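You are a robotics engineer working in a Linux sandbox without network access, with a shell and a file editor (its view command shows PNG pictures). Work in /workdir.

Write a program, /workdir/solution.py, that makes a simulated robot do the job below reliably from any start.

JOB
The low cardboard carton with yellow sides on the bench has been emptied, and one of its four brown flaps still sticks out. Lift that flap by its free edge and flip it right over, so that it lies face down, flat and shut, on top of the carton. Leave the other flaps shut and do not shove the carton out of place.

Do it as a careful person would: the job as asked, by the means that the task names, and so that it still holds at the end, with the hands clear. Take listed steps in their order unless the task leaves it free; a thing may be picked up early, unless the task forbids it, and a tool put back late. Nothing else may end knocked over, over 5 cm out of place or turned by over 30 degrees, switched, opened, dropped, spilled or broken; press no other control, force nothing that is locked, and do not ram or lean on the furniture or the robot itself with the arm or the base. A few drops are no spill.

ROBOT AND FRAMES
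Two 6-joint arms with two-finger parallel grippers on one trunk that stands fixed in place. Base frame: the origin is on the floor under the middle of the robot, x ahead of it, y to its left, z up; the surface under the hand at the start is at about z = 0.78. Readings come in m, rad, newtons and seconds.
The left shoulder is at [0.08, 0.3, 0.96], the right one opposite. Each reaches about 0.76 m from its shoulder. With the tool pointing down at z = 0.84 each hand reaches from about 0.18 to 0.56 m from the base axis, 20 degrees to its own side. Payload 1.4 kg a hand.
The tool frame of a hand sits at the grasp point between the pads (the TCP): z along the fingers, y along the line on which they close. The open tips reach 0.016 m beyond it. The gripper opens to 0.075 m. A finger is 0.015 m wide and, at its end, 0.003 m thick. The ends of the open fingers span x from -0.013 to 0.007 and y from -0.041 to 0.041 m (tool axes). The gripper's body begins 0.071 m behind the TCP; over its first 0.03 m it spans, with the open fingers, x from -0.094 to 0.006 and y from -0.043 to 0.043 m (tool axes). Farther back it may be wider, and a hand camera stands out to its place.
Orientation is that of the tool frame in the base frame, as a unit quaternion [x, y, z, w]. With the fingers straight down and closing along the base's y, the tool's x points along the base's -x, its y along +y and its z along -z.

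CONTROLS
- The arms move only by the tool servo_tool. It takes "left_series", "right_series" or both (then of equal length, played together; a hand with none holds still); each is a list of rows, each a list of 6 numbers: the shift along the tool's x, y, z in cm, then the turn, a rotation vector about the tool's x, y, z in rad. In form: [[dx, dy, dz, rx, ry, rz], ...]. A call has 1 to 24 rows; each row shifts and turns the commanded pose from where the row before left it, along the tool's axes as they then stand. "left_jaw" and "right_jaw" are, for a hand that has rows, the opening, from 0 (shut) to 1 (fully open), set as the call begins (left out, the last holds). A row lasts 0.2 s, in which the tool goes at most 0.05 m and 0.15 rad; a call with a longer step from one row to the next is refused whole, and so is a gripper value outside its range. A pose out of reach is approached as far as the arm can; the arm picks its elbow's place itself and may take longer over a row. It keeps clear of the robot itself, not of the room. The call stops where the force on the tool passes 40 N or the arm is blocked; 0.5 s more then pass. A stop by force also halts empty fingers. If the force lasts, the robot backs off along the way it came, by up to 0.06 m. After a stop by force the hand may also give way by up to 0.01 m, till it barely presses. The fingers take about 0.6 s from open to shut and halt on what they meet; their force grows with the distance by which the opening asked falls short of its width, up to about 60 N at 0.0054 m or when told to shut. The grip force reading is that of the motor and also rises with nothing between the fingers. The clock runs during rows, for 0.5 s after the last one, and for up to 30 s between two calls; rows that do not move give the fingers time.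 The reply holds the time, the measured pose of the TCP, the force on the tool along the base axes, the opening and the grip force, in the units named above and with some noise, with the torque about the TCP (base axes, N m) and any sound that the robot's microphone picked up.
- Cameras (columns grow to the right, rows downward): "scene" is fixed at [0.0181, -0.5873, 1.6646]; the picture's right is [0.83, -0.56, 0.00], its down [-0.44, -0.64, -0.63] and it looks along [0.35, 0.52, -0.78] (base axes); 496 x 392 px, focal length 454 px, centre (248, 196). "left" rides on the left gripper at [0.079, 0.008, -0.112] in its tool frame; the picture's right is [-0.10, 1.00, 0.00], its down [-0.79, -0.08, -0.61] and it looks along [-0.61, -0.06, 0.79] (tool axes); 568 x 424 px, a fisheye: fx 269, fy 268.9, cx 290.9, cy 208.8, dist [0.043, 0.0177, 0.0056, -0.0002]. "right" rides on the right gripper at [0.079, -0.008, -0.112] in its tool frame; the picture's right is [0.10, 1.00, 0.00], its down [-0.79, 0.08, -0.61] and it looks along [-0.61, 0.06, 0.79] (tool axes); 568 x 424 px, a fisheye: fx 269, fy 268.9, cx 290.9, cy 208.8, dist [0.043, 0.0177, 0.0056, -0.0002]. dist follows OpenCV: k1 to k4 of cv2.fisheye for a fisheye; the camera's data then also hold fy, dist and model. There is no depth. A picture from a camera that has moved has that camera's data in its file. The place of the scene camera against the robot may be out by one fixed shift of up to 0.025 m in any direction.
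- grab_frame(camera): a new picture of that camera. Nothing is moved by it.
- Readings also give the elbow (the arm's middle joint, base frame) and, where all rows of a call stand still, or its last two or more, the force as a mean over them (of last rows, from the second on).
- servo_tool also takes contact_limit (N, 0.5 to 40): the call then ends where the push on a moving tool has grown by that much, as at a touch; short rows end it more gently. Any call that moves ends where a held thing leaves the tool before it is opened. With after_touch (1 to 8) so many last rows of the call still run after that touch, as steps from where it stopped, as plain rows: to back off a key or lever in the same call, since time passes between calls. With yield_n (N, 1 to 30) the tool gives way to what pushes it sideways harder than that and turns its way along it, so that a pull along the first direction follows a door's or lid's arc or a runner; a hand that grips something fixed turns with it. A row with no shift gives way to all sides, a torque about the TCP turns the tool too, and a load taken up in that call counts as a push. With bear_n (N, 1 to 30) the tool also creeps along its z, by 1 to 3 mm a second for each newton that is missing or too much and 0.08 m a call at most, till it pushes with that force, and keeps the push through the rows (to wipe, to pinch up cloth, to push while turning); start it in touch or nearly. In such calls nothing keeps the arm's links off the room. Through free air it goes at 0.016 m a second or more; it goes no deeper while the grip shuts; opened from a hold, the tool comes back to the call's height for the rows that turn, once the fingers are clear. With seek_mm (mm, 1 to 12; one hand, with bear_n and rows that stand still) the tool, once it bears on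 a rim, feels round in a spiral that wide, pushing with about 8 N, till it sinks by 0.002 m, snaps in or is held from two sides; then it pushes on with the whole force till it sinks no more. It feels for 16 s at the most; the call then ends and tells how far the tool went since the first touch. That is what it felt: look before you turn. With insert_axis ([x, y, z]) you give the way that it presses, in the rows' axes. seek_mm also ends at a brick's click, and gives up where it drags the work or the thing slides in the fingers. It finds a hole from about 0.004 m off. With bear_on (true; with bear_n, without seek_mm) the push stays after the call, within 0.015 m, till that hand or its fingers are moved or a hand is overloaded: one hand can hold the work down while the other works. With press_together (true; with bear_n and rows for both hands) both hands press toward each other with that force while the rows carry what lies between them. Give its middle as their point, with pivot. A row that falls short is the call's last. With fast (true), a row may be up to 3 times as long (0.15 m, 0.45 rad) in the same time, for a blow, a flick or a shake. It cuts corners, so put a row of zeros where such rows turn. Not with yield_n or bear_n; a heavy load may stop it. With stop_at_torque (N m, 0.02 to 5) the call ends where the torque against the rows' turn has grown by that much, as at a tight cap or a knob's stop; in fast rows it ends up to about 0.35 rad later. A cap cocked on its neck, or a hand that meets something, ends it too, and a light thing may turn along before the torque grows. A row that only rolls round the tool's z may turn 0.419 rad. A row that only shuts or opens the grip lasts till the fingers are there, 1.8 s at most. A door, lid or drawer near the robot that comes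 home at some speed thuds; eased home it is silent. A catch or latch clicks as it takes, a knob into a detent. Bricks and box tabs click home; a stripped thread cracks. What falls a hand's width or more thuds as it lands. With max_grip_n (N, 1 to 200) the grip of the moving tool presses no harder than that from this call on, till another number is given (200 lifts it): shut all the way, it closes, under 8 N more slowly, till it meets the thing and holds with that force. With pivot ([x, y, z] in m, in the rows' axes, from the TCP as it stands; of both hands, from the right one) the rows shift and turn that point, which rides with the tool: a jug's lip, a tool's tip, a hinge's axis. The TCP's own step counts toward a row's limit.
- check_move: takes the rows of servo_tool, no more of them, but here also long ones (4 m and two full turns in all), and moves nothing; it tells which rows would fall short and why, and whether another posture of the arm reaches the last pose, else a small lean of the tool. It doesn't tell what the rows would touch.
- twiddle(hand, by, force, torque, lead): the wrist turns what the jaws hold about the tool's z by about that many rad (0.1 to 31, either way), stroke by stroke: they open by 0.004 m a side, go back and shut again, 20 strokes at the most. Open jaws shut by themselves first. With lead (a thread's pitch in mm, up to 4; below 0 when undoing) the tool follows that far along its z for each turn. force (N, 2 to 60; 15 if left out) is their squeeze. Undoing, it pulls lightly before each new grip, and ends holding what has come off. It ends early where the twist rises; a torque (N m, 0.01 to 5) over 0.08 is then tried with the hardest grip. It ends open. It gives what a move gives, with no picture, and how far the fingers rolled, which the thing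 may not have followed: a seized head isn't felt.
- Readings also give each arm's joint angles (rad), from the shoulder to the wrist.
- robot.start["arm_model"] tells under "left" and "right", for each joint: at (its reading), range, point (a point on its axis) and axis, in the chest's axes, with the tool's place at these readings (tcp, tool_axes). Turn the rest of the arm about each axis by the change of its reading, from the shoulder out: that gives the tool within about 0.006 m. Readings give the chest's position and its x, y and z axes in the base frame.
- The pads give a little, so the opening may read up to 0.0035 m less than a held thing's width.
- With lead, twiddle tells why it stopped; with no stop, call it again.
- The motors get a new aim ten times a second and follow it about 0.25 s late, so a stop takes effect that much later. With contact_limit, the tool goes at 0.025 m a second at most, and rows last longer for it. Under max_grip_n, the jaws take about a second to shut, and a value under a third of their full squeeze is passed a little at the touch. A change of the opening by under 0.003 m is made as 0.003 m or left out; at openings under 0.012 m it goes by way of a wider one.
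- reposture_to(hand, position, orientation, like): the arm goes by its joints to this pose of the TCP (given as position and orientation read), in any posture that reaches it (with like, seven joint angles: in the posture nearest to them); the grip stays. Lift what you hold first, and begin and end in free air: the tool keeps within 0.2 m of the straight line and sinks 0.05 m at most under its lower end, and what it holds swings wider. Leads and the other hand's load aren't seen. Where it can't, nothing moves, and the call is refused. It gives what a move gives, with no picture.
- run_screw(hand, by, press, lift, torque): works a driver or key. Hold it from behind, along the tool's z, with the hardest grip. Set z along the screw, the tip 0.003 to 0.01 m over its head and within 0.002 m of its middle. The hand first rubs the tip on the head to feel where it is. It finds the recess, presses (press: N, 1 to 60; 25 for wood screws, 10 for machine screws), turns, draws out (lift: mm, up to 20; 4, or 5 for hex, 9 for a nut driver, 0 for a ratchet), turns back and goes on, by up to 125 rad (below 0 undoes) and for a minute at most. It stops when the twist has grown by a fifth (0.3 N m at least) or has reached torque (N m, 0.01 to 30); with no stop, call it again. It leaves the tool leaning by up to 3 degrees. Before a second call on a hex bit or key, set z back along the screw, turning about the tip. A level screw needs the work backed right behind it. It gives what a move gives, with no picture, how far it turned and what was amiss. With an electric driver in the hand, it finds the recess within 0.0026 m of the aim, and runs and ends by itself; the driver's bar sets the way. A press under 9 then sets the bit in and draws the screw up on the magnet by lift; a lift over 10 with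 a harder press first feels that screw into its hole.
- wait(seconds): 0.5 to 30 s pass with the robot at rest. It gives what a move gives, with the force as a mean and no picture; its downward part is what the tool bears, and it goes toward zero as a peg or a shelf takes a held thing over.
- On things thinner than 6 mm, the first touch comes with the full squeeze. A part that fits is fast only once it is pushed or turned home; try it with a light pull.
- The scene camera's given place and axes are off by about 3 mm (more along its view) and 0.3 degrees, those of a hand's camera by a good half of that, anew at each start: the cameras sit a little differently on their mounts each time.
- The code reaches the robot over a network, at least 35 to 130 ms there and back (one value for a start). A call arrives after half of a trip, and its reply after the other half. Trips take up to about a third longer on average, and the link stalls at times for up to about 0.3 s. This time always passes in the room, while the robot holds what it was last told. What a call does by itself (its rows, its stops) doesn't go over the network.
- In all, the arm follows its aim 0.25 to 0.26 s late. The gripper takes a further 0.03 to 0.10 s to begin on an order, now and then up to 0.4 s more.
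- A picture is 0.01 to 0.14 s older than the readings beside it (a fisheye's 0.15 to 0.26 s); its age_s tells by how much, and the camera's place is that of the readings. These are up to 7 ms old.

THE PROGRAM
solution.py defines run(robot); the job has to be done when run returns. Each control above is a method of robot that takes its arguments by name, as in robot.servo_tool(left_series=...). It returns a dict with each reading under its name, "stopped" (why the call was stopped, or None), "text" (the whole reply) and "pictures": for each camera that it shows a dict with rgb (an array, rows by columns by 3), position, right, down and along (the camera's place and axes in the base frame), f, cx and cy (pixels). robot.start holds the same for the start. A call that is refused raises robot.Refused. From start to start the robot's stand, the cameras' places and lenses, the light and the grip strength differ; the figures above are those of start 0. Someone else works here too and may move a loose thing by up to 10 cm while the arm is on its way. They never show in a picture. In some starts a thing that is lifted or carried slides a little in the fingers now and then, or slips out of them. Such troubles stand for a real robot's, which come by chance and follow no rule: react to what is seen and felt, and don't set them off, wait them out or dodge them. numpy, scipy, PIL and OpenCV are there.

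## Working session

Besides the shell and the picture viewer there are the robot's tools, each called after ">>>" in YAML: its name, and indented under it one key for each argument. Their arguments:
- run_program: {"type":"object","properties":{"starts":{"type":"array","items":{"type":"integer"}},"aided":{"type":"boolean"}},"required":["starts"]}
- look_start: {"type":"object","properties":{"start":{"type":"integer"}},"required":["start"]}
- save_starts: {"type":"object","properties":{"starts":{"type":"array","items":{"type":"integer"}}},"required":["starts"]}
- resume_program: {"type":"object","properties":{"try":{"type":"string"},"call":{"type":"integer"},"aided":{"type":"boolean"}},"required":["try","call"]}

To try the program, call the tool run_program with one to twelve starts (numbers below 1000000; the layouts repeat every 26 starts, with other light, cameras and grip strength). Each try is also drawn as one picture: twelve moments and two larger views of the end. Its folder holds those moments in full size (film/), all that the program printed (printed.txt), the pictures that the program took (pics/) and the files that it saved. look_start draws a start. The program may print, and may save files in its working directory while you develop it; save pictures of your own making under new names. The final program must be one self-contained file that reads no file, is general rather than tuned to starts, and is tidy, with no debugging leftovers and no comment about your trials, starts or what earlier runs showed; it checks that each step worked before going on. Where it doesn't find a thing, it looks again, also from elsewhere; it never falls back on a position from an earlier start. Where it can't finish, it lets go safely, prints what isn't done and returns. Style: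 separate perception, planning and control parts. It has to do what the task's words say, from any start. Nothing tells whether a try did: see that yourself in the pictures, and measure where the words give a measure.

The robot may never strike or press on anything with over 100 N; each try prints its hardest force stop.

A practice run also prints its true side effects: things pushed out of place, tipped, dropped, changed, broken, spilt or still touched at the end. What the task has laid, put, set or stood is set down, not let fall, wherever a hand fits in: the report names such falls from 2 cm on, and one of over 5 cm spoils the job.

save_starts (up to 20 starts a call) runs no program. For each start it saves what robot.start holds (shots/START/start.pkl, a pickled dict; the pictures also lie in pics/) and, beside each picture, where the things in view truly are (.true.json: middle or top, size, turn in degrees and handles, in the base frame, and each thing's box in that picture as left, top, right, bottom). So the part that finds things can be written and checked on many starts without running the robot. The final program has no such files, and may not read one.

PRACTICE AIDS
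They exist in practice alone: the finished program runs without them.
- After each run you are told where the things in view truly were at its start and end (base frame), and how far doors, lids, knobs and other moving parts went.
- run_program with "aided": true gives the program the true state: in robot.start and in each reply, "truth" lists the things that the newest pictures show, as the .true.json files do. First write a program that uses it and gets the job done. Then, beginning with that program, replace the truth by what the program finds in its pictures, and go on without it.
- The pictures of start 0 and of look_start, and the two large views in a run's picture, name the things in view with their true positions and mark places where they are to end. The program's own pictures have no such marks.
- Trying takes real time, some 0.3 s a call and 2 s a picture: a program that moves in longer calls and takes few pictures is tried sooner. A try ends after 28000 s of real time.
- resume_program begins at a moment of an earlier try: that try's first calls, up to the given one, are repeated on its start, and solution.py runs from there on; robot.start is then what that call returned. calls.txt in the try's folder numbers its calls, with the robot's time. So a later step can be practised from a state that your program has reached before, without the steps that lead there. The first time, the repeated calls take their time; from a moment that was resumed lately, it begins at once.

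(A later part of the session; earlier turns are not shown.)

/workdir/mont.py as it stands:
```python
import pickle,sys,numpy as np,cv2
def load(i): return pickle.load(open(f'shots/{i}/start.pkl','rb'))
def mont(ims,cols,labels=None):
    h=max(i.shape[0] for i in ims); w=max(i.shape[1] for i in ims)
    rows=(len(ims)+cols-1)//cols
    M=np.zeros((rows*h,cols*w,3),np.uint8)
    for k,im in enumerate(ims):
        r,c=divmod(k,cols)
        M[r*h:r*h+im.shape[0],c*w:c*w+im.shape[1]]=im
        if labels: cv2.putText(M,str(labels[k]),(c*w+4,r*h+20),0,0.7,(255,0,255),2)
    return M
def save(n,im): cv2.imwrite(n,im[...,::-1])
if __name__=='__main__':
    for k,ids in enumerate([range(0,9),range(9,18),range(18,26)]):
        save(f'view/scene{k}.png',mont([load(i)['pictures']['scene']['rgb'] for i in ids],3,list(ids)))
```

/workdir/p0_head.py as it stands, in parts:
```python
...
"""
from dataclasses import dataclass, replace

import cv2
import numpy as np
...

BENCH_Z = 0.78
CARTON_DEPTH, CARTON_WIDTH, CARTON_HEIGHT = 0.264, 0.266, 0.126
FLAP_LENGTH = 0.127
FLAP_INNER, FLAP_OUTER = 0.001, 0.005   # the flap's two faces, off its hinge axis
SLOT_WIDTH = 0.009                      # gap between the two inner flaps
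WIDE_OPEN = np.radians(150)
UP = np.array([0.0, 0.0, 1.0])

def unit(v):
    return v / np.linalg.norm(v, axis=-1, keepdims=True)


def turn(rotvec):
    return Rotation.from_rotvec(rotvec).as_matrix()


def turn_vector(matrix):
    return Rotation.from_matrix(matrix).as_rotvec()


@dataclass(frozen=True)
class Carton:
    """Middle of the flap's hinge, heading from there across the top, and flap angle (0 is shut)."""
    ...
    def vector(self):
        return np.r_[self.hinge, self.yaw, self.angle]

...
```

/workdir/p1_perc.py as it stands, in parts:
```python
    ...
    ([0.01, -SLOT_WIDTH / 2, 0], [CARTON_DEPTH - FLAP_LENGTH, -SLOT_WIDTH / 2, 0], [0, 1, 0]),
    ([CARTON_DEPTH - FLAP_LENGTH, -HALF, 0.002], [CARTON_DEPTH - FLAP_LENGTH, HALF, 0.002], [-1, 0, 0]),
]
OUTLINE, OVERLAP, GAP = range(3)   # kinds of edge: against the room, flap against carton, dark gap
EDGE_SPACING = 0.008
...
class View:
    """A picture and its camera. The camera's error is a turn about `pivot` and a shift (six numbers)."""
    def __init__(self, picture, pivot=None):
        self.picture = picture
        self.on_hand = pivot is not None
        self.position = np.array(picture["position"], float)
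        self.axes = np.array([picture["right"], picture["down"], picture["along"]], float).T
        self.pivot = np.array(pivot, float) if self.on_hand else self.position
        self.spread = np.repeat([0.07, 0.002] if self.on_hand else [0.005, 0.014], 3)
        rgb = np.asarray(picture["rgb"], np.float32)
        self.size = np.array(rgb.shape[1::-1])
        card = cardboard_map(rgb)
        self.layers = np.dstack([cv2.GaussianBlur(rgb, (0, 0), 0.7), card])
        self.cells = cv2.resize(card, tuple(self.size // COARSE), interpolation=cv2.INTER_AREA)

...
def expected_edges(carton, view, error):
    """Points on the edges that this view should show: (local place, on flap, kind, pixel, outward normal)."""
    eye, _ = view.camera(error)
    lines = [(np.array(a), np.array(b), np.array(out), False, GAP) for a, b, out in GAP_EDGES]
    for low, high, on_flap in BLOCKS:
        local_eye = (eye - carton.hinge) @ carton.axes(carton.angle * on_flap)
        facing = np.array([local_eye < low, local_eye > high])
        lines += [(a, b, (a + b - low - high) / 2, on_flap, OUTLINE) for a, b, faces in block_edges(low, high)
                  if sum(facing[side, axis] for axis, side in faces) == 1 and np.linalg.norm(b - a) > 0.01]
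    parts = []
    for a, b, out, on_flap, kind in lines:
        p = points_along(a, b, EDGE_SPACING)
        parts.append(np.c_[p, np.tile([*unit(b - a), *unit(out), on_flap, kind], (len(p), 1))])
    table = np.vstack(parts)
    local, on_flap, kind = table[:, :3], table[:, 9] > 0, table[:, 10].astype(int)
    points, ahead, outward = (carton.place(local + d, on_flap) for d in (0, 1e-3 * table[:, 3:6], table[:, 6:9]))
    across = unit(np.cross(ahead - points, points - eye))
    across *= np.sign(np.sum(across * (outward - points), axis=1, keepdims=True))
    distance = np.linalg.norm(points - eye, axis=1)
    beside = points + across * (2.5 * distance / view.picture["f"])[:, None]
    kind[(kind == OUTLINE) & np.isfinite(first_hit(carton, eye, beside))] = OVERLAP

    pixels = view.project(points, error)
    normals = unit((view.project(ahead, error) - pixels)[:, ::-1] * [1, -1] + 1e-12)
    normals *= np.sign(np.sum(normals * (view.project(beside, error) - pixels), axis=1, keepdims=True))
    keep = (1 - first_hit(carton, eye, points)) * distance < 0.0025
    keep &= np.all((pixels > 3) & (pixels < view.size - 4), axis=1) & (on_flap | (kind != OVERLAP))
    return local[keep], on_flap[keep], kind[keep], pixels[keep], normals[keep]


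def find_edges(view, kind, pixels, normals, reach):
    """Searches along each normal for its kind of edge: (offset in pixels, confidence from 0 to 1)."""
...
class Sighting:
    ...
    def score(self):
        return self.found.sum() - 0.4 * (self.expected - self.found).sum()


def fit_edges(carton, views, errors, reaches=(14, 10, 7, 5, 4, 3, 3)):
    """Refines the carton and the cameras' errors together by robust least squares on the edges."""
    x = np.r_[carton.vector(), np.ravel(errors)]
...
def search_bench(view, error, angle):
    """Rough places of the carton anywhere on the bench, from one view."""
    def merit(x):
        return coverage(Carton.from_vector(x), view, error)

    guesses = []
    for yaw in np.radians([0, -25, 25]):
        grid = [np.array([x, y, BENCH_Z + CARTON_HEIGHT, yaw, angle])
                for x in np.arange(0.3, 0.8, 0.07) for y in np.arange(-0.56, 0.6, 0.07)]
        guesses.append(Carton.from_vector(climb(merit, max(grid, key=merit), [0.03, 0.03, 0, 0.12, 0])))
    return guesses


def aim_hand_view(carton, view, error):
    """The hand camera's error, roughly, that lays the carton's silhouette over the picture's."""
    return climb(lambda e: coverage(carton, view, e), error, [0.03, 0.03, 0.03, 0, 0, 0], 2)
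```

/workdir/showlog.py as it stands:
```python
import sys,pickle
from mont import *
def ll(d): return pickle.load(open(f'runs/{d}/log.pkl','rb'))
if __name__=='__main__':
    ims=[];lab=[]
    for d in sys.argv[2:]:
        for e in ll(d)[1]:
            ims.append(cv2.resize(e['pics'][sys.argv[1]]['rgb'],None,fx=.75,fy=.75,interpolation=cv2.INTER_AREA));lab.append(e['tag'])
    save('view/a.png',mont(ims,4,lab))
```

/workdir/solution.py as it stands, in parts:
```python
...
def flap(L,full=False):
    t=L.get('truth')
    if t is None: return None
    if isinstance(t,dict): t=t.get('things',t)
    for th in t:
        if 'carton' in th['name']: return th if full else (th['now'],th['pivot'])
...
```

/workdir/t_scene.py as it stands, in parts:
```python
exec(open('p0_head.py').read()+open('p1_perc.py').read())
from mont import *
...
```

View /workdir/view/a.png

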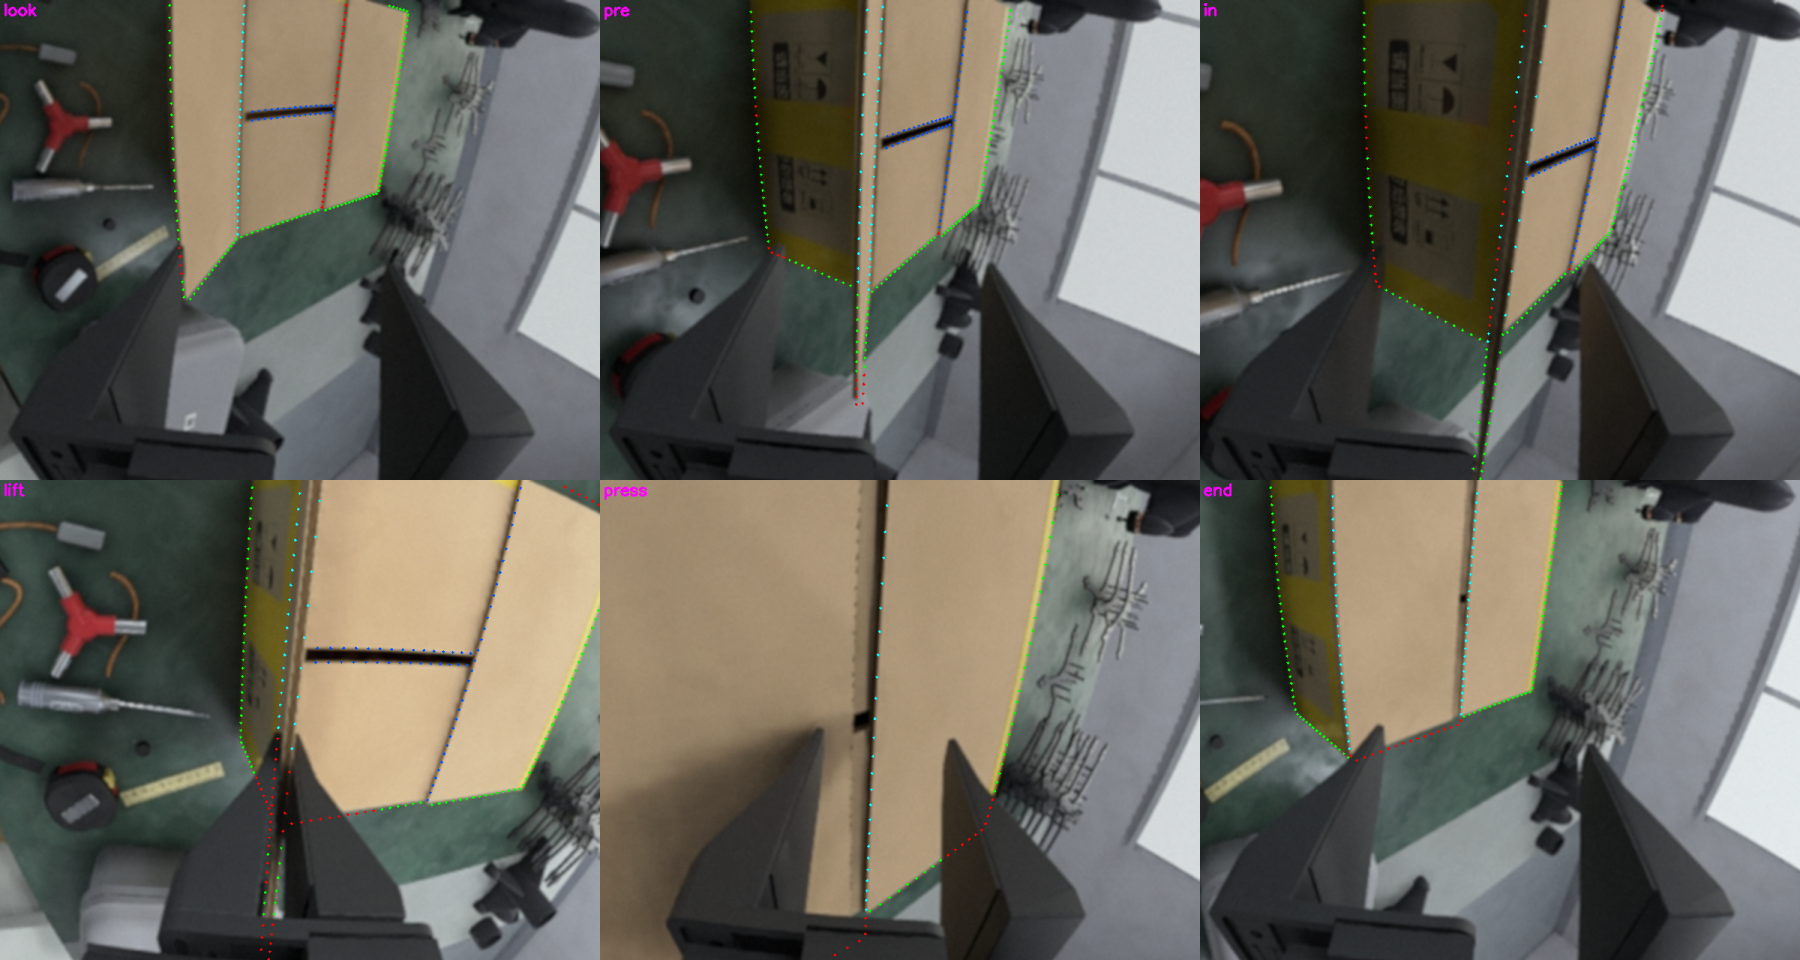

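```bash
cd /workdir; python3 - <<'E'
s=open('p1_perc.py').read()
a=s.index('HALF = ');b=s.index('OUTLINE, OVERLAP')
s=s[:a]+'''# Boxes that make up the carton, seen from the hinge: (lower corner, upper corner, turns with the flap).
BLOCKS = [
    (np.array([-WALL / 2, -CARTON_WIDTH / 2, -CARTON_HEIGHT]), np.array([CARTON_DEPTH, CARTON_WIDTH / 2, 0]), False),
    (np.array([FAR_FLAP_EDGE, -FLAP_WIDTH / 2, 0]), np.array([CARTON_DEPTH, FLAP_WIDTH / 2, FLAP_OUTER]), False),
    (np.array([0, -FLAP_WIDTH / 2, FLAP_INNER]), np.array([FLAP_LENGTH, FLAP_WIDTH / 2, FLAP_OUTER]), True),
]
# Dark gaps in the top: (one end, other end, direction from the card into the gap).
GAP_EDGES = [
    ([0.01, SLOT_WIDTH / 2, SZ], [FAR_FLAP_EDGE, SLOT_WIDTH / 2, SZ], [0, -1, 0]),
    ([0.01, -SLOT_WIDTH / 2, SZ], [FAR_FLAP_EDGE, -SLOT_WIDTH / 2, SZ], [0, 1, 0]),
    ([FAR_FLAP_EDGE, -FLAP_WIDTH / 2, GZ], [FAR_FLAP_EDGE, FLAP_WIDTH / 2, GZ], [-1, 0, 0]),
]
'''+s[b:]
s=s.replace('''    keep &= np.all((pixels > 3) & (pixels < view.size - 4), axis=1) & (on_flap | (kind != OVERLAP))
''','''    keep &= np.all((pixels > 3) & (pixels < view.size - 4), axis=1)
    # A free edge that lies nearly on the top is too faint to tell from the gap beside it.
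    distinct = on_flap & ((carton.angle > 0.3) | (local[:, 0] < 0.001))
    keep &= (kind != OVERLAP) | distinct
''')
open('p1_perc.py','w').write(s)
E
cat > calib.py <<'E'
import sys,pickle,numpy as np
from showlog import ll
head=open('p0_head.py').read();perc=open('p1_perc.py').read()
P=dict(WALL=0.004,CARTON_DEPTH=0.264,CARTON_WIDTH=0.264,CARTON_HEIGHT=0.126,FLAP_WIDTH=0.262,FAR_FLAP_EDGE=0.137,FLAP_LENGTH=0.125,FLAP_INNER=0.001,FLAP_OUTER=0.005,SLOT_WIDTH=0.008,SZ=0.,GZ=0.002)
import types
def build(P):
    m=types.ModuleType('m');sys.modules['m']=m;g=m.__dict__;exec(head,g);g.update(P);exec(perc,g);return g
g=build(P);data=[]
for d in sys.argv[1:]:
    errs=[np.zeros(6),np.zeros(6)]
    for e in ll(d)[1][1:]:
        t=e['truth']['right carton flap'];yaw=np.arctan2(t['axis'][0],-t['axis'][1])
        vs=[g['View'](e['pics']['scene']),g['View'](e['pics']['right'],e['read']['right_position'])]
        c=g['Carton'](np.array(t['pivot']),yaw,np.radians(t['now']))
        errs[1]=g['aim_hand_view'](c,vs[1],errs[1])
        f=g['fit_edges'](c,vs,errs);errs=f.errors
        if e['tag'] in('look','pre','in','end','over'): data.append((vs,list(errs),f.carton,c))
def ev(P):
    g=build(P);tot=0;ae=[];out=[]
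    for vs,errs,c0,ct in data:
        f=g['fit_edges'](g['Carton'](c0.hinge,c0.yaw,ct.angle),vs,errs,(5,3,3,3))
        tot+=(f.found/f.expected).sum();ae.append(np.degrees(f.carton.angle-ct.angle));out.append((f.carton.hinge-ct.hinge)*1000)
    return 100*tot/len(data)/2-0.5*np.sqrt(np.mean(np.square(ae))),np.array(ae),np.array(out)
best,ae,o=ev(P);print(best,ae.round(1))
for step in(.002,.001,.001):
    for k in P:
        if k in('FLAP_LENGTH',):continue
        for s in(1,-1):
            while True:
                Q={**P,k:round(P[k]+s*step,4)};v=ev(Q)
                if v[0]>best+0.03:P=Q;best,ae,o=v
                else:break
    print(round(best,2),P)
print(ae.round(1));print(o.round(0).T)
E
time python3 calib.py 005_start0 005_start2 005_start1
python3 - <<'E'
from showlog import *
L={d:{e['tag']:e for e in ll(d)[1]} for d in['005_start0','005_start1','005_start2']}
z=lambda im:cv2.resize(im,None,fx=4,fy=4,interpolation=cv2.INTER_CUBIC)
save('view/a.png',mont([z(L['005_start0']['end']['pics']['right']['rgb'][80:220,140:360]),z(L['005_start0']['look']['pics']['right']['rgb'][80:220,170:390])],2))
E
```

```text
80.11666311308969 [-0.4 -2.1 -0.9  2.1 -0.4 -0.8 -1.1  0.5  2.3 -0.8 -2.  -0.6  0.2 -0.6
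 -0.3]
83.69 {'WALL': 0.006, 'CARTON_DEPTH': 0.262, 'CARTON_WIDTH': 0.264, 'CARTON_HEIGHT': 0.126, 'FLAP_WIDTH': 0.26, 'FAR_FLAP_EDGE': 0.139, 'FLAP_LENGTH': 0.125, 'FLAP_INNER': 0.003, 'FLAP_OUTER': 0.005, 'SLOT_WIDTH': 0.008, 'SZ': 0.0, 'GZ': 0.002}
84.22 {'WALL': 0.006, 'CARTON_DEPTH': 0.262, 'CARTON_WIDTH': 0.264, 'CARTON_HEIGHT': 0.127, 'FLAP_WIDTH': 0.262, 'FAR_FLAP_EDGE': 0.139, 'FLAP_LENGTH': 0.125, 'FLAP_INNER': 0.003, 'FLAP_OUTER': 0.005, 'SLOT_WIDTH': 0.008, 'SZ': 0.0, 'GZ': 0.002}
84.33 {'WALL': 0.006, 'CARTON_DEPTH': 0.263, 'CARTON_WIDTH': 0.264, 'CARTON_HEIGHT': 0.127, 'FLAP_WIDTH': 0.262, 'FAR_FLAP_EDGE': 0.139, 'FLAP_LENGTH': 0.125, 'FLAP_INNER': 0.003, 'FLAP_OUTER': 0.005, 'SLOT_WIDTH': 0.008, 'SZ': 0.0, 'GZ': 0.002}
[ 0.9 -0.8  0.4 -1.6  0.2 -0.6  0.   0.6 -1.2  0.  -0.7 -0.7 -0.8 -0.1
  0.5]
[[ 6.  6.  5.  0.  2.  7.  8.  6.  0. -0.  3.  0.  1.  0. -2.]
 [-2. -1.  0. -3. -1.  3.  4.  3.  4.  2.  4.  5.  4.  2.  4.]
 [-7. -7. -6. -3. -9. -4.  3.  2. -3. -6. -1.  3.  1.  1. -2.]]
real	0m20.882s
user	0m20.956s
sys	0m0.104s
```

View /workdir/view/a.png

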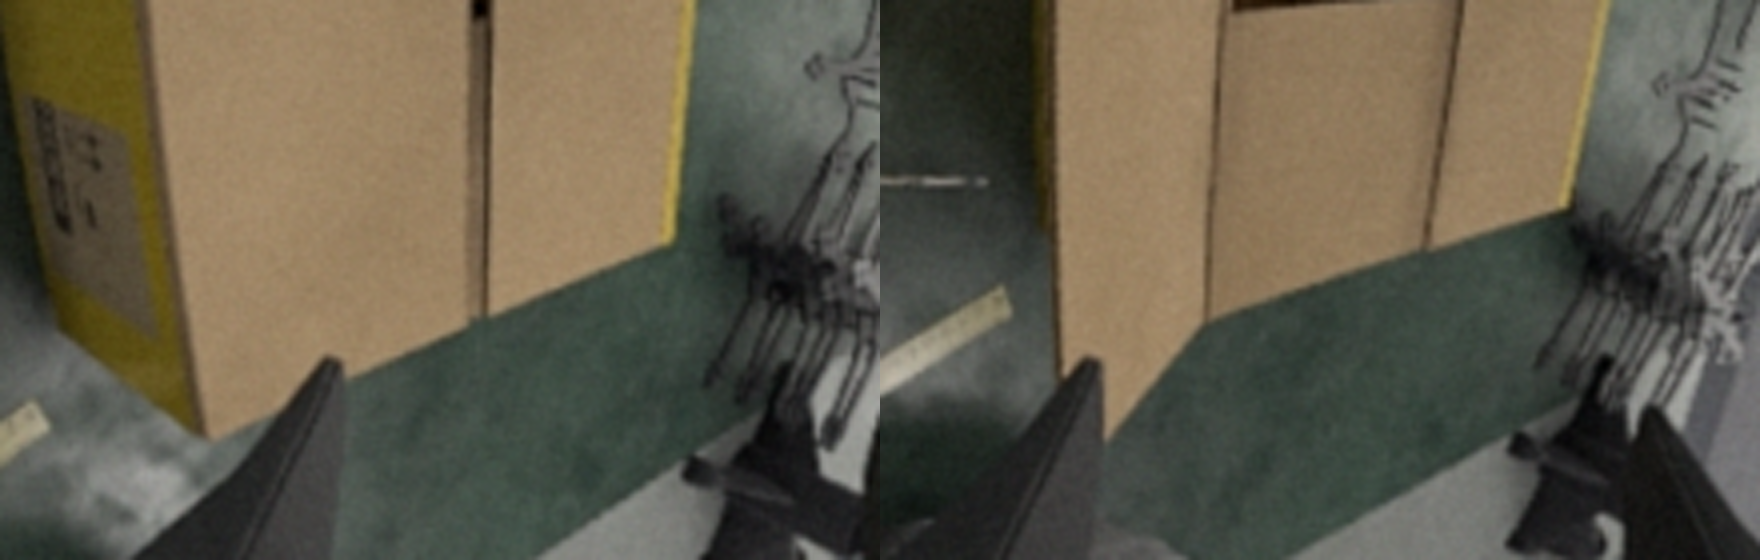

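```bash
cd /workdir; python3 - <<'E'
s=open('p0_head.py').read()
a=s.index('BENCH_Z = ');b=s.index('WIDE_OPEN')
s=s[:a]+'''BENCH_Z = 0.78
CARTON_WIDTH, CARTON_HEIGHT = 0.264, 0.126
NEAR_WALL, FAR_FLAP_EDGE, FAR_WALL = -0.003, 0.139, 0.263   # across the top, from the hinge
FLAP_LENGTH, FLAP_WIDTH = 0.125, 0.262
FLAP_INNER, FLAP_OUTER = 0.002, 0.005   # the flap's two faces, off its hinge axis
SLOT_WIDTH = 0.008                      # gap between the two inner flaps
'''+s[b:]
s=s.replace('''@dataclass(frozen=True)
class Carton:''','''class Pose(NamedTuple):
    """The TCP's place and, as columns, the tool's axes."""
    position: np.ndarray
    axes: np.ndarray

    def shifted(self, by):
        return Pose(self.position + by, self.axes)

    def backed(self, distance):
        return self.shifted(-distance * self.axes[:, 2])


@dataclass(frozen=True)
class Carton:''').replace("from dataclasses import dataclass, replace\n","from dataclasses import dataclass, replace\nfrom typing import NamedTuple\n")
open('p0_head.py','w').write(s)
s=open('p1_perc.py').read()
s=s.replace('-WALL / 2','NEAR_WALL').replace('CARTON_DEPTH','FAR_WALL').replace(', SZ]',', 0]').replace(', GZ]',', 0.002]')
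s=s.replace("        self.on_hand = pivot is not None\n","        self.on_hand = pivot is not None\n")
s=s.replace('''        return self.found.sum() - 0.4 * (self.expected - self.found).sum()
''','''        return self.found.sum() - 0.4 * (self.expected - self.found).sum()

    def borne_out(self, view):
        return self.found[view] > max(60, 0.55 * self.expected[view])
''')
s=s.replace("np.radians([0, -25, 25])","np.radians([0, -20, 20, -40, 40])")
s+='''def locate(views, errors, last):
    """The best fit from all guesses: as last seen, with the flap at any other angle, or moved elsewhere."""
    angle = last.angle if last else WIDE_OPEN
    guesses = [g for view, error in zip(views, errors) for g in search_bench(view, error, angle)]
    fits = []
    if last:
        guesses.append(last)
        fits = [fit_edges(replace(last, angle=a), views, errors) for a in [angle, *np.linspace(0, WIDE_OPEN, 16)]]
    for guess in guesses:
        aimed = [aim_hand_view(guess, v, e) if v.on_hand else e for v, e in zip(views, errors)]
        fits.append(fit_edges(guess, views, aimed))
    best = max(fits, key=lambda fit: fit.score)
    return fit_edges(best.carton, views, best.errors, (4, 3, 3))


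class Eyes:
    """Follows the carton, and the cameras' errors, from look to look."""

    def __init__(self, robot):
        self.robot = robot
        self.carton = None
        self.scene_error = np.zeros(6)

    def _picture(self, camera):
        return self.robot.grab_frame(camera=camera)["pictures"][camera]

    def look(self, hand=None, close=True):
        """The carton, or None. A close look counts only if the hand's own camera bears it out.

        Such a look also measures how the hand is truly tilted against its readings.
        """
        views, errors = [], [self.scene_error]
        if hand:
            hand.rest()
            views.append(View(self._picture(hand.side), hand.pose.position))
            errors.append(np.r_[hand.pose.axes @ hand.tilt, 0, 0, 0])
        views.insert(0, View(self._picture("scene")))
        fit = locate(views, errors, self.carton)
        if hand and fit.borne_out(1):
            hand.tilt = hand.pose.axes.T @ fit.errors[1][:3]
        elif hand and close or not fit.borne_out(0):
            return None
        self.carton, self.scene_error = fit.carton, fit.errors[0]
        return self.carton


'''
open('p1_perc.py','w').write(s)
E
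cat > p2_plan.py <<'E'
# ------------------------------------------------------------------ planning

FULL_OPENING = 0.075
FINGERTIP = 0.016                    # how far the tips reach beyond the TCP
HOLD_RADIUS = FLAP_LENGTH - 0.009    # hinge to TCP while the edge is pinched
TIP_RADIUS = HOLD_RADIUS - 0.014     # hinge to the fingertip that carries the flap over
CARRY_OPENING = 0.045
STANDOFF = 0.06
ARC_STEP = np.radians(3)
OFF_THE_STOP = np.radians(4)         # the pinch lifts the flap this much off its wide-open stop
# Where to look from: (angle about the hinge, distance from it, lean of the tool); angles as the flap's.
VANTAGES = [(np.radians(a), distance, np.radians(lean))
            for a, distance, lean in [(116, 0.24, 135), (130, 0.24, 145), (104, 0.23, 125), (142, 0.25, 152)]]


class Arm:
    """Kinematics of one arm. It keeps off the joints' ends and keeps the elbow bent."""
    MARGIN, ELBOW, LEAST_BEND = 0.08, 2, 0.6

    def __init__(self, start, side):
        model = start["arm_model"][side]
        self.joints = [i for i, (low, high) in enumerate(model["range"]) if high > low]
        self.home, limits, self.points, axes = (np.array(model[key])[self.joints]
                                                for key in ("at", "range", "point", "axis"))
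        self.axes = unit(axes)
        self.low, self.high = limits[:, 0] + self.MARGIN, limits[:, 1] - self.MARGIN
        self.low[self.ELBOW] = self.LEAST_BEND
        self.tool = Pose(np.array(model["tcp"]), np.array(model["tool_axes"]).T)
        self.chest = Pose(np.array(start["chest position"]), np.array(start["chest axes"]).T)
        self.shoulder = self.chest.position + self.chest.axes @ self.points[0]

    def _chain(self, q):
        shift, rotation = self.chest
        points, axes = [], []
        for joint, point, axis in zip(turn(self.axes * (q - self.home)[:, None]), self.points, self.axes):
            points.append(shift + rotation @ point)
            axes.append(rotation @ axis)
            shift, rotation = shift + rotation @ (point - joint @ point), rotation @ joint
        pose = Pose(shift + rotation @ self.tool.position, rotation @ self.tool.axes)
        return pose, np.array(points), np.array(axes)

    def solve(self, goal, seed=None):
        """Joint angles for a pose, or None if it is out of reach."""
        q = self.home if seed is None else seed
        for _ in range(30):
            pose, points, axes = self._chain(q)
            miss = np.r_[goal.position - pose.position, 0.2 * turn_vector(goal.axes @ pose.axes.T)]
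            if np.linalg.norm(miss) < 5e-4:
                return q
            jacobian = np.vstack([np.cross(axes, pose.position - points).T, 0.2 * axes.T])
            step = np.linalg.solve(jacobian.T @ jacobian + 1e-4 * np.eye(len(q)), jacobian.T @ miss)
            q = np.clip(q + step / max(1, 2 * np.abs(step).max()), self.low, self.high)
        return None

    def route(self, q, goal):
        """Poses from joint angles q to the goal with all joints turning evenly, or None."""
        end = self.solve(goal)
        if end is None:
            return None
        count = int(np.abs(end - q).max() / 0.08) + 2
        return [self._chain(between)[0] for between in np.linspace(q, end, count)[1:-1]] + [goal]


class Grip(NamedTuple):
    roll: int       # the hand's camera is toward the hinge's left (1) or right (-1) end
    offset: float   # along the free edge, from its middle


GRIPS = [Grip(roll, offset) for offset in (0, -0.04, 0.04, -0.08, 0.08) for roll in (1, -1)]


@dataclass
class Plan:
    grip: Grip
    lift: list          # poses with the edge pinched; empty if the wrist cannot line up with the flap
    release: float      # flap angle at which the carry begins
    carry: list         # poses with one finger behind the edge, down to the shut flap

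    @property
    def first(self):
        return (self.lift or self.carry)[0]


@dataclass
class Planner:
    """Poses to command for one carton, allowing for the hand's true tilt against its readings."""
    arm: Arm
    carton: Carton
    tilt: np.ndarray

    def _pose(self, grip, angle, radius, height, lean):
        """The TCP at a point of the flap's frame, the fingers lying like a flap at the angle lean."""
        outward, along, _ = self.carton.axes(lean).T
        x, z = grip.roll * along, -outward
        position = self.carton.hinge + self.carton.axes(angle) @ [radius, grip.offset, height]
        return Pose(position, np.c_[x, np.cross(z, x), z] @ turn(-self.tilt))

    def on_edge(self, grip, angle):
        return self._pose(grip, angle, HOLD_RADIUS, (FLAP_INNER + FLAP_OUTER) / 2, angle)

    def behind_edge(self, grip, angle, lean):
        """The rear fingertip on the flap's outer face, close to the free edge."""
        at_tip = self._pose(grip, angle, TIP_RADIUS, FLAP_OUTER, lean)
        return at_tip.shifted(self.carton.axes(lean) @ [FINGERTIP, 0, -CARRY_OPENING / 2])

    def vantages(self, grip):
        poses = [self._pose(grip, angle, distance, 0, lean) for angle, distance, lean in VANTAGES]
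        return [pose for pose in poses if self.arm.solve(pose) is not None]

    def lift(self, grip):
        """Flap angles, toward upright, through which the wrist can stay lined up with the flap."""
        start = min(self.carton.angle, WIDE_OPEN - OFF_THE_STOP)
        angles, q = [], self.arm.solve(self.on_edge(grip, start).backed(STANDOFF))
        for angle in np.arange(start, np.pi / 2 - ARC_STEP, -ARC_STEP):
            q = None if q is None else self.arm.solve(self.on_edge(grip, angle), q)
            if q is None:
                break
            angles.append(angle)
        return angles if len(angles) > 2 else []

    def carry(self, grip, start):
        """Poses from this flap angle to shut, the tool leaning back no more than its reach needs; or None."""
        poses, lean, q = [], start, None
        for angle in np.linspace(start, 0, int(start / ARC_STEP) + 2):
            # Near the top, this much lean keeps the front finger well above the far flap.
            least = max(lean, np.radians(125) - 0.3 * angle)
            for lean in np.arange(least, max(least, np.radians(155)) + 0.01, 0.035):
                pose = self.behind_edge(grip, angle, lean)
                solved = self.arm.solve(pose, q)
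                if solved is not None:
                    break
            else:
                return None
            q = solved
            poses.append(pose)
        return poses

    def plan(self, grip):
        """The whole flip with this grip, or None if it is out of reach."""
        angles = self.lift(grip)
        release = angles[-1] if angles else self.carton.angle + np.radians(9)
        carry = self.carry(grip, release)
        if carry is None:
            return None
        plan = Plan(grip, [self.on_edge(grip, a) for a in angles], release, carry)
        return plan if self.arm.solve(plan.first.backed(STANDOFF)) is not None else None

    def best_plan(self, grips):
        """The plan that keeps the edge pinched farthest, favouring the edge's middle; or None."""
        plans = [plan for plan in map(self.plan, grips) if plan and self.vantages(plan.grip)]
        return min(plans, key=lambda plan: plan.release + 4 * abs(plan.grip.offset), default=None)


def survey_poses(arm):
    """Poses high over the bench from which the hand's camera sees ahead, inward and outward."""
    inward = -np.sign(arm.shoulder[1])
    for heading in np.radians([20, 55, -20]) * inward:
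        outward, along, _ = Carton(arm.shoulder, heading, 0).axes(np.radians(150)).T
        position = np.r_[arm.shoulder[:2] + 0.3 * np.array([np.cos(heading), np.sin(heading)]), BENCH_Z + 0.38]
        yield Pose(position, np.c_[np.cross(along, -outward), along, -outward])


E
cat > p3_ctrl.py <<'E'
# ------------------------------------------------------------------- control

CLEAR_Z = BENCH_Z + 0.24     # the fingertips pass over the open flap at this height
QUICK, GENTLE = 0.025, 0.01  # metres to a row
PINCH_FORCE = 8


class Setback(Exception):
    """A step did not work: let go, look again and start over from what is seen."""


class Hand:
    """One arm and its gripper. `aim` is the pose last commanded, `pose` the one read."""

    def __init__(self, robot, side):
        self.robot, self.side = robot, side
        self.arm = Arm(robot.start, side)
        self.reading = robot.start
        self.aim = self.pose
        self.tilt = np.zeros(3)   # true orientation against the read one, in the tool's axes

    def _read(self, name):
        return np.array(self.reading[f"{self.side}_{name}"])

    @property
    def pose(self):
        return Pose(self._read("position"), Rotation.from_quat(self._read("orientation")).as_matrix())

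    @property
    def holds_card(self):
        return 0.0012 < self._read("gripper_width") < 0.008

    def _servo(self, rows, **options):
        self.reading = self.robot.servo_tool(**{f"{self.side}_series": rows}, **options)
        if self.reading["stopped"] or f"{self.side} hand out of reach" in self.reading["text"]:
            self.aim = self.pose
            raise Setback(f"the {self.side} hand stopped short ({self.reading['stopped'] or 'out of reach'})")

    def rest(self):
        self.reading = self.robot.wait(seconds=0.5)

    def set_opening(self, opening, **options):
        self._servo([[0.0] * 6], **{f"{self.side}_jaw": opening / FULL_OPENING}, **options)

    def follow(self, poses, pace):
        """Moves through the poses on straight lines."""
        rows = []
        for goal in poses:
            shift, rotvec = goal.position - self.aim.position, turn_vector(self.aim.axes.T @ goal.axes)
            count = int(max(np.linalg.norm(shift) / pace, np.linalg.norm(rotvec) / 0.12)) + 1
            for k in range(count):
                axes = self.aim.axes @ turn(rotvec * k / count)
                rows.append((np.r_[100 * axes.T @ shift, rotvec] / count).tolist())
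            self.aim = goal
        for k in range(0, len(rows), 24):
            self._servo(rows[k:k + 24])

    def arrive(self, goal, pace, tolerance):
        """Goes straight to the goal and makes up, once, for what the soft joints leave."""
        self.follow([goal], pace)
        if np.linalg.norm(self.pose.position - goal.position) > tolerance:
            self.aim = Pose(self.pose.position, self.aim.axes)
            self.follow([goal], pace)

    def travel(self, goal):
        """Goes to a pose through free air."""
        route = self.arm.route(self._read("joint angles")[self.arm.joints], goal)
        if route is None:
            raise Setback("a pose is out of reach")
        self.follow(route, QUICK)

    def rise(self):
        """Lifts the hand above the things on the bench, drawing it a little toward the shoulder."""
        climb_by = CLEAR_Z - self.aim.position[2]
        if climb_by > 0.01:
            inward = unit((self.arm.shoulder - self.aim.position) * [1, 1, 0])
            self.follow([self.aim.shifted(climb_by * UP + 0.025 * inward)], QUICK)

    def pinch(self):
        self.set_opening(0.015)
        self.set_opening(0.0, max_grip_n=PINCH_FORCE)
        self.rest()

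    def press_down(self):
        """Lowers the hand in small steps until it no longer follows; tells whether it met something."""
        for _ in range(4):
            height = self.pose.position[2]
            self.follow([self.aim.shifted(-0.008 * UP)], GENTLE / 2)
            if height - self.pose.position[2] < 0.0025:
                return True
        return False

    def withdraw(self):
        """Lets go and draws the fingers straight back."""
        self.set_opening(CARRY_OPENING)
        self.follow([self.aim.backed(STANDOFF)], GENTLE)


E
cat > p4_job.py <<'E'
# ------------------------------------------------------------------- the job

ATTEMPTS = 6
SHUT = np.radians(2.5)


def same_state(a, b):
    """Whether two sightings show the carton in one place with its flap at one angle."""
    return (np.linalg.norm(a.hinge - b.hinge) < 0.02 and abs(a.yaw - b.yaw) < np.radians(5)
            and abs(a.angle - b.angle) < np.radians(12))


class Job:
    def __init__(self, robot):
        self.eyes = Eyes(robot)
        self.hands = [Hand(robot, side) for side in ("right", "left")]
        self.hand = None
        self.grip = None
        self.at_flap = False   # the fingers are around the flap or on it

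    def planner(self):
        return Planner(self.hand.arm, self.eyes.carton, self.hand.tilt)

    def survey(self, hand):
        """Searches the bench with the arm in other places, which also clears the scene camera's view."""
        hand.rise()
        for pose in survey_poses(hand.arm):
            hand.travel(pose)
            if self.eyes.look(hand, close=False):
                return True
        return False

    def find_carton(self):
        """Finds the carton and gives the job to the nearer hand."""
        if not (self.eyes.look() or any(map(self.survey, [self.hand] if self.hand else self.hands))):
            raise Setback("the carton was not found")
        if not self.hand:
            self.hand = min(self.hands, key=lambda h: np.linalg.norm(h.arm.shoulder - self.eyes.carton.hinge))
            self.hand.rise()

    def choose_plan(self):
        """Keeps the present grip if it can pinch the edge; else weighs them all."""
        plan = self.grip and self.planner().plan(self.grip)
        if not (plan and plan.lift):
            plan = self.planner().best_plan(GRIPS)
        if not plan:
            raise Setback("the flap is out of reach")
        self.grip = plan.grip
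        return plan

    def inspect(self):
        """A close look at the carton from above the flap, from another place if one does not show it."""
        self.hand.set_opening(FULL_OPENING)
        for pose in self.planner().vantages(self.grip):
            self.hand.travel(pose)
            if self.eyes.look(self.hand):
                return self.eyes.carton
        raise Setback("the hand's camera does not show the carton")

    def confirm(self):
        """Checks from where the hand is that the carton is as expected, and plans anew from that look."""
        expected = self.eyes.carton
        if not self.eyes.look(self.hand):
            raise Setback("the hand's camera lost the carton")
        if not same_state(expected, self.eyes.carton):
            raise Setback("the carton or its flap is not where it was expected")
        plan = self.planner().plan(self.grip)
        if not plan:
            raise Setback("the flap is out of reach with this grip")
        return plan

    def reach_edge(self, plan):
        """Brings the open fingers to either side of the free edge."""
        self.hand.travel(plan.first.backed(STANDOFF))
        plan = self.confirm()
        if not plan.lift:
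            self.hand.set_opening(CARRY_OPENING)
        self.hand.follow([plan.first.backed(STANDOFF - 0.01)], GENTLE)
        self.at_flap = True
        self.hand.follow([plan.first], GENTLE)
        return self.confirm() if plan.lift else plan

    def lift(self, plan):
        """Pinches the free edge and swings the flap up; returns the rest of the way."""
        self.hand.arrive(plan.first, GENTLE, 0.005)
        self.hand.pinch()
        if not self.hand.holds_card:
            raise Setback("the fingers missed the flap's edge")
        self.hand.follow(plan.lift[1:], GENTLE)
        self.eyes.carton = replace(self.eyes.carton, angle=plan.release)
        if not self.hand.holds_card:
            raise Setback("the flap slipped out of the fingers")
        self.hand.set_opening(CARRY_OPENING)
        self.confirm()
        return self.planner().carry(self.grip, plan.release) or plan.carry

    def lay_flat(self, carry):
        """Carries the edge over, presses the flap onto the top and takes the hand off it."""
        self.hand.follow(carry, GENTLE)
        self.eyes.carton = replace(self.eyes.carton, angle=0.0)
        pressed = self.hand.press_down()
        self.hand.follow([carry[-1].shifted(0.015 * UP)], GENTLE)
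        if not pressed:
            raise Setback("the finger did not meet the carton's top")
        self.clear()

    def clear(self):
        if self.at_flap:
            self.at_flap = False
            self.hand.withdraw()

    def attempt(self, may_act):
        """Looks, and flips the flap unless it is shut; tells whether it is seen shut with the hand clear."""
        self.clear()
        if not self.grip:
            self.find_carton()
            self.choose_plan()
        try:
            carton = self.inspect()
        except Setback:
            self.grip = None
            raise
        if carton.angle < SHUT or not may_act:
            return carton.angle < SHUT
        plan = self.reach_edge(self.choose_plan())
        self.lay_flat(self.lift(plan) if plan.lift else plan.carry)
        return False


def run(robot):
    job = Job(robot)
    for remaining in range(ATTEMPTS, -1, -1):
        try:
            if job.attempt(may_act=remaining > 0):
                print(f"Done: the flap lies shut (seen at {np.degrees(job.eyes.carton.angle):.1f} degrees).")
                return
        except (Setback, robot.Refused) as why:
            print(f"Setback: {why}.")
    print("Not done: the flap was not seen lying flat and shut on the carton.")
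E
cat > dev_shim.py <<'E'


_run = run
def run(robot):
    import pickle, time
    np.set_printoptions(precision=1, suppress=True, linewidth=200)
    log = []; tr = {}
    class Spy:
        def __getattr__(s, k):
            v = getattr(robot, k)
            if k in ('start', 'Refused'): return v
            def f(**a):
                r = v(**a)
                t = r.get('truth')
                for th in (t['things'] if isinstance(t, dict) else t or []):
                    if th['name'] == 'right carton flap': tr.update(th)
                if k == 'servo_tool' and tr: moves.append(f"{tr['now']:.0f}@{(np.array(tr['pivot'])-p0[0])*1000 if p0 else ''}".replace('. ', ' ').replace('.]', ']'))
                if tr and not p0: p0.append(np.array(tr['pivot']))
                return r
            return f
    moves = []; p0 = []
    global locate
    _loc = locate
    def locate(views, errors, last):
        t0 = time.process_time(); f = _loc(views, errors, last); c = f.carton
        log.append(dict(pics=[(v.picture, v.pivot if v.on_hand else None) for v in views], errors=errors, last=None if last is None else last.vector(), truth=dict(tr), fit=c.vector(), ferr=f.errors))
        pickle.dump(log, open('log.pkl', 'wb'))
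        if moves: print('   ', ' '.join(moves)); moves.clear()
        ref = (c.hinge - tr['pivot']) * 1000 if tr else c.hinge * 1000
        print('look', ref, np.degrees([c.yaw, c.angle]), tr.get('now', ''), f.found.round(), f.expected, np.degrees(f.errors[-1][:3]), f'{time.process_time()-t0:.1f}s')
        return f
    _cp = Job.choose_plan
    def cp(s):
        t0 = time.process_time(); p = _cp(s); print('plan', p.grip, len(p.lift), round(np.degrees(p.release)), f'{time.process_time()-t0:.1f}s'); return p
    Job.choose_plan = cp
    spy = Spy()
    if 'PRELUDE' in globals(): PRELUDE(spy)
    _run(spy)
E
cat > mk.sh <<'E'
cd /workdir; cat p0_head.py p1_perc.py p2_plan.py p3_ctrl.py p4_job.py "$@" > solution.py; python3 -m py_compile solution.py
E
sh mk.sh; python3 - <<'E'
import time,numpy as np
from solution import *
from mont import load
s=load(1);arm=Arm(s,'right')
for hx in(.379,.43,.479,.529,.579,.63,.68):
  out=[]
  for y,yaw in[(-.14,0),(-.24,0),(-.04,0),(-.14,.3),(-.14,-.3)]:
    t0=time.time();P=Planner(arm,Carton(np.array([hx,y,.906]),yaw,WIDE_OPEN),np.zeros(3));p=P.best_plan(GRIPS)
    out.append(f"{tuple(p.grip)} n{len(p.lift)} rel{np.degrees(p.release):.0f} pitch{np.degrees(np.arcsin(-p.carry[-1].axes[2,2])):.0f} v{len(P.vantages(p.grip))}" if p else 'None')
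  print(hx,' | '.join(out),round(time.time()-t0,1))
for side in('right','left'):
  arm=Arm(s,side);print([arm.solve(p) is not None for p in survey_poses(arm)])
E
```

```text
0.379 (-1, 0) n17 rel98 pitch55 v3 | (1, 0) n19 rel92 pitch55 v3 | (-1, 0) n15 rel104 pitch55 v3 | (1, 0) n18 rel95 pitch55 v3 | None 0.3
0.43 (-1, 0) n17 rel98 pitch55 v4 | (1, 0) n18 rel95 pitch55 v4 | (-1, 0) n14 rel107 pitch55 v3 | (1, 0) n17 rel98 pitch55 v4 | (-1, 0) n16 rel101 pitch55 v2 0.3
0.479 (-1, 0) n16 rel101 pitch55 v4 | (1, 0) n17 rel98 pitch55 v4 | (-1, 0) n13 rel110 pitch52 v3 | (1, 0) n16 rel101 pitch55 v4 | (-1, 0) n14 rel107 pitch55 v3 0.3
0.529 (1, 0) n15 rel104 pitch55 v4 | (1, 0) n16 rel101 pitch55 v4 | (-1, 0) n12 rel113 pitch43 v3 | (1, 0) n15 rel104 pitch55 v4 | (-1, 0) n13 rel110 pitch50 v3 0.4
0.579 (1, 0) n14 rel107 pitch51 v4 | (1, 0) n14 rel107 pitch53 v4 | (-1, 0) n10 rel119 pitch33 v3 | (1, 0) n14 rel107 pitch49 v4 | (-1, 0) n10 rel119 pitch39 v3 0.4
0.63 (1, 0) n12 rel113 pitch41 v3 | (1, 0) n12 rel113 pitch43 v3 | (1, -0.04) n11 rel116 pitch36 v3 | (1, 0) n11 rel116 pitch38 v3 | (-1, 0) n8 rel125 pitch27 v2 0.5
0.68 (1, 0) n10 rel119 pitch27 v3 | (1, 0) n10 rel119 pitch31 v3 | (1, -0.08) n9 rel122 pitch26 v3 | None | (-1, -0.08) n9 rel122 pitch28 v3 0.4
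[True, True, True]
[True, True, True]
```

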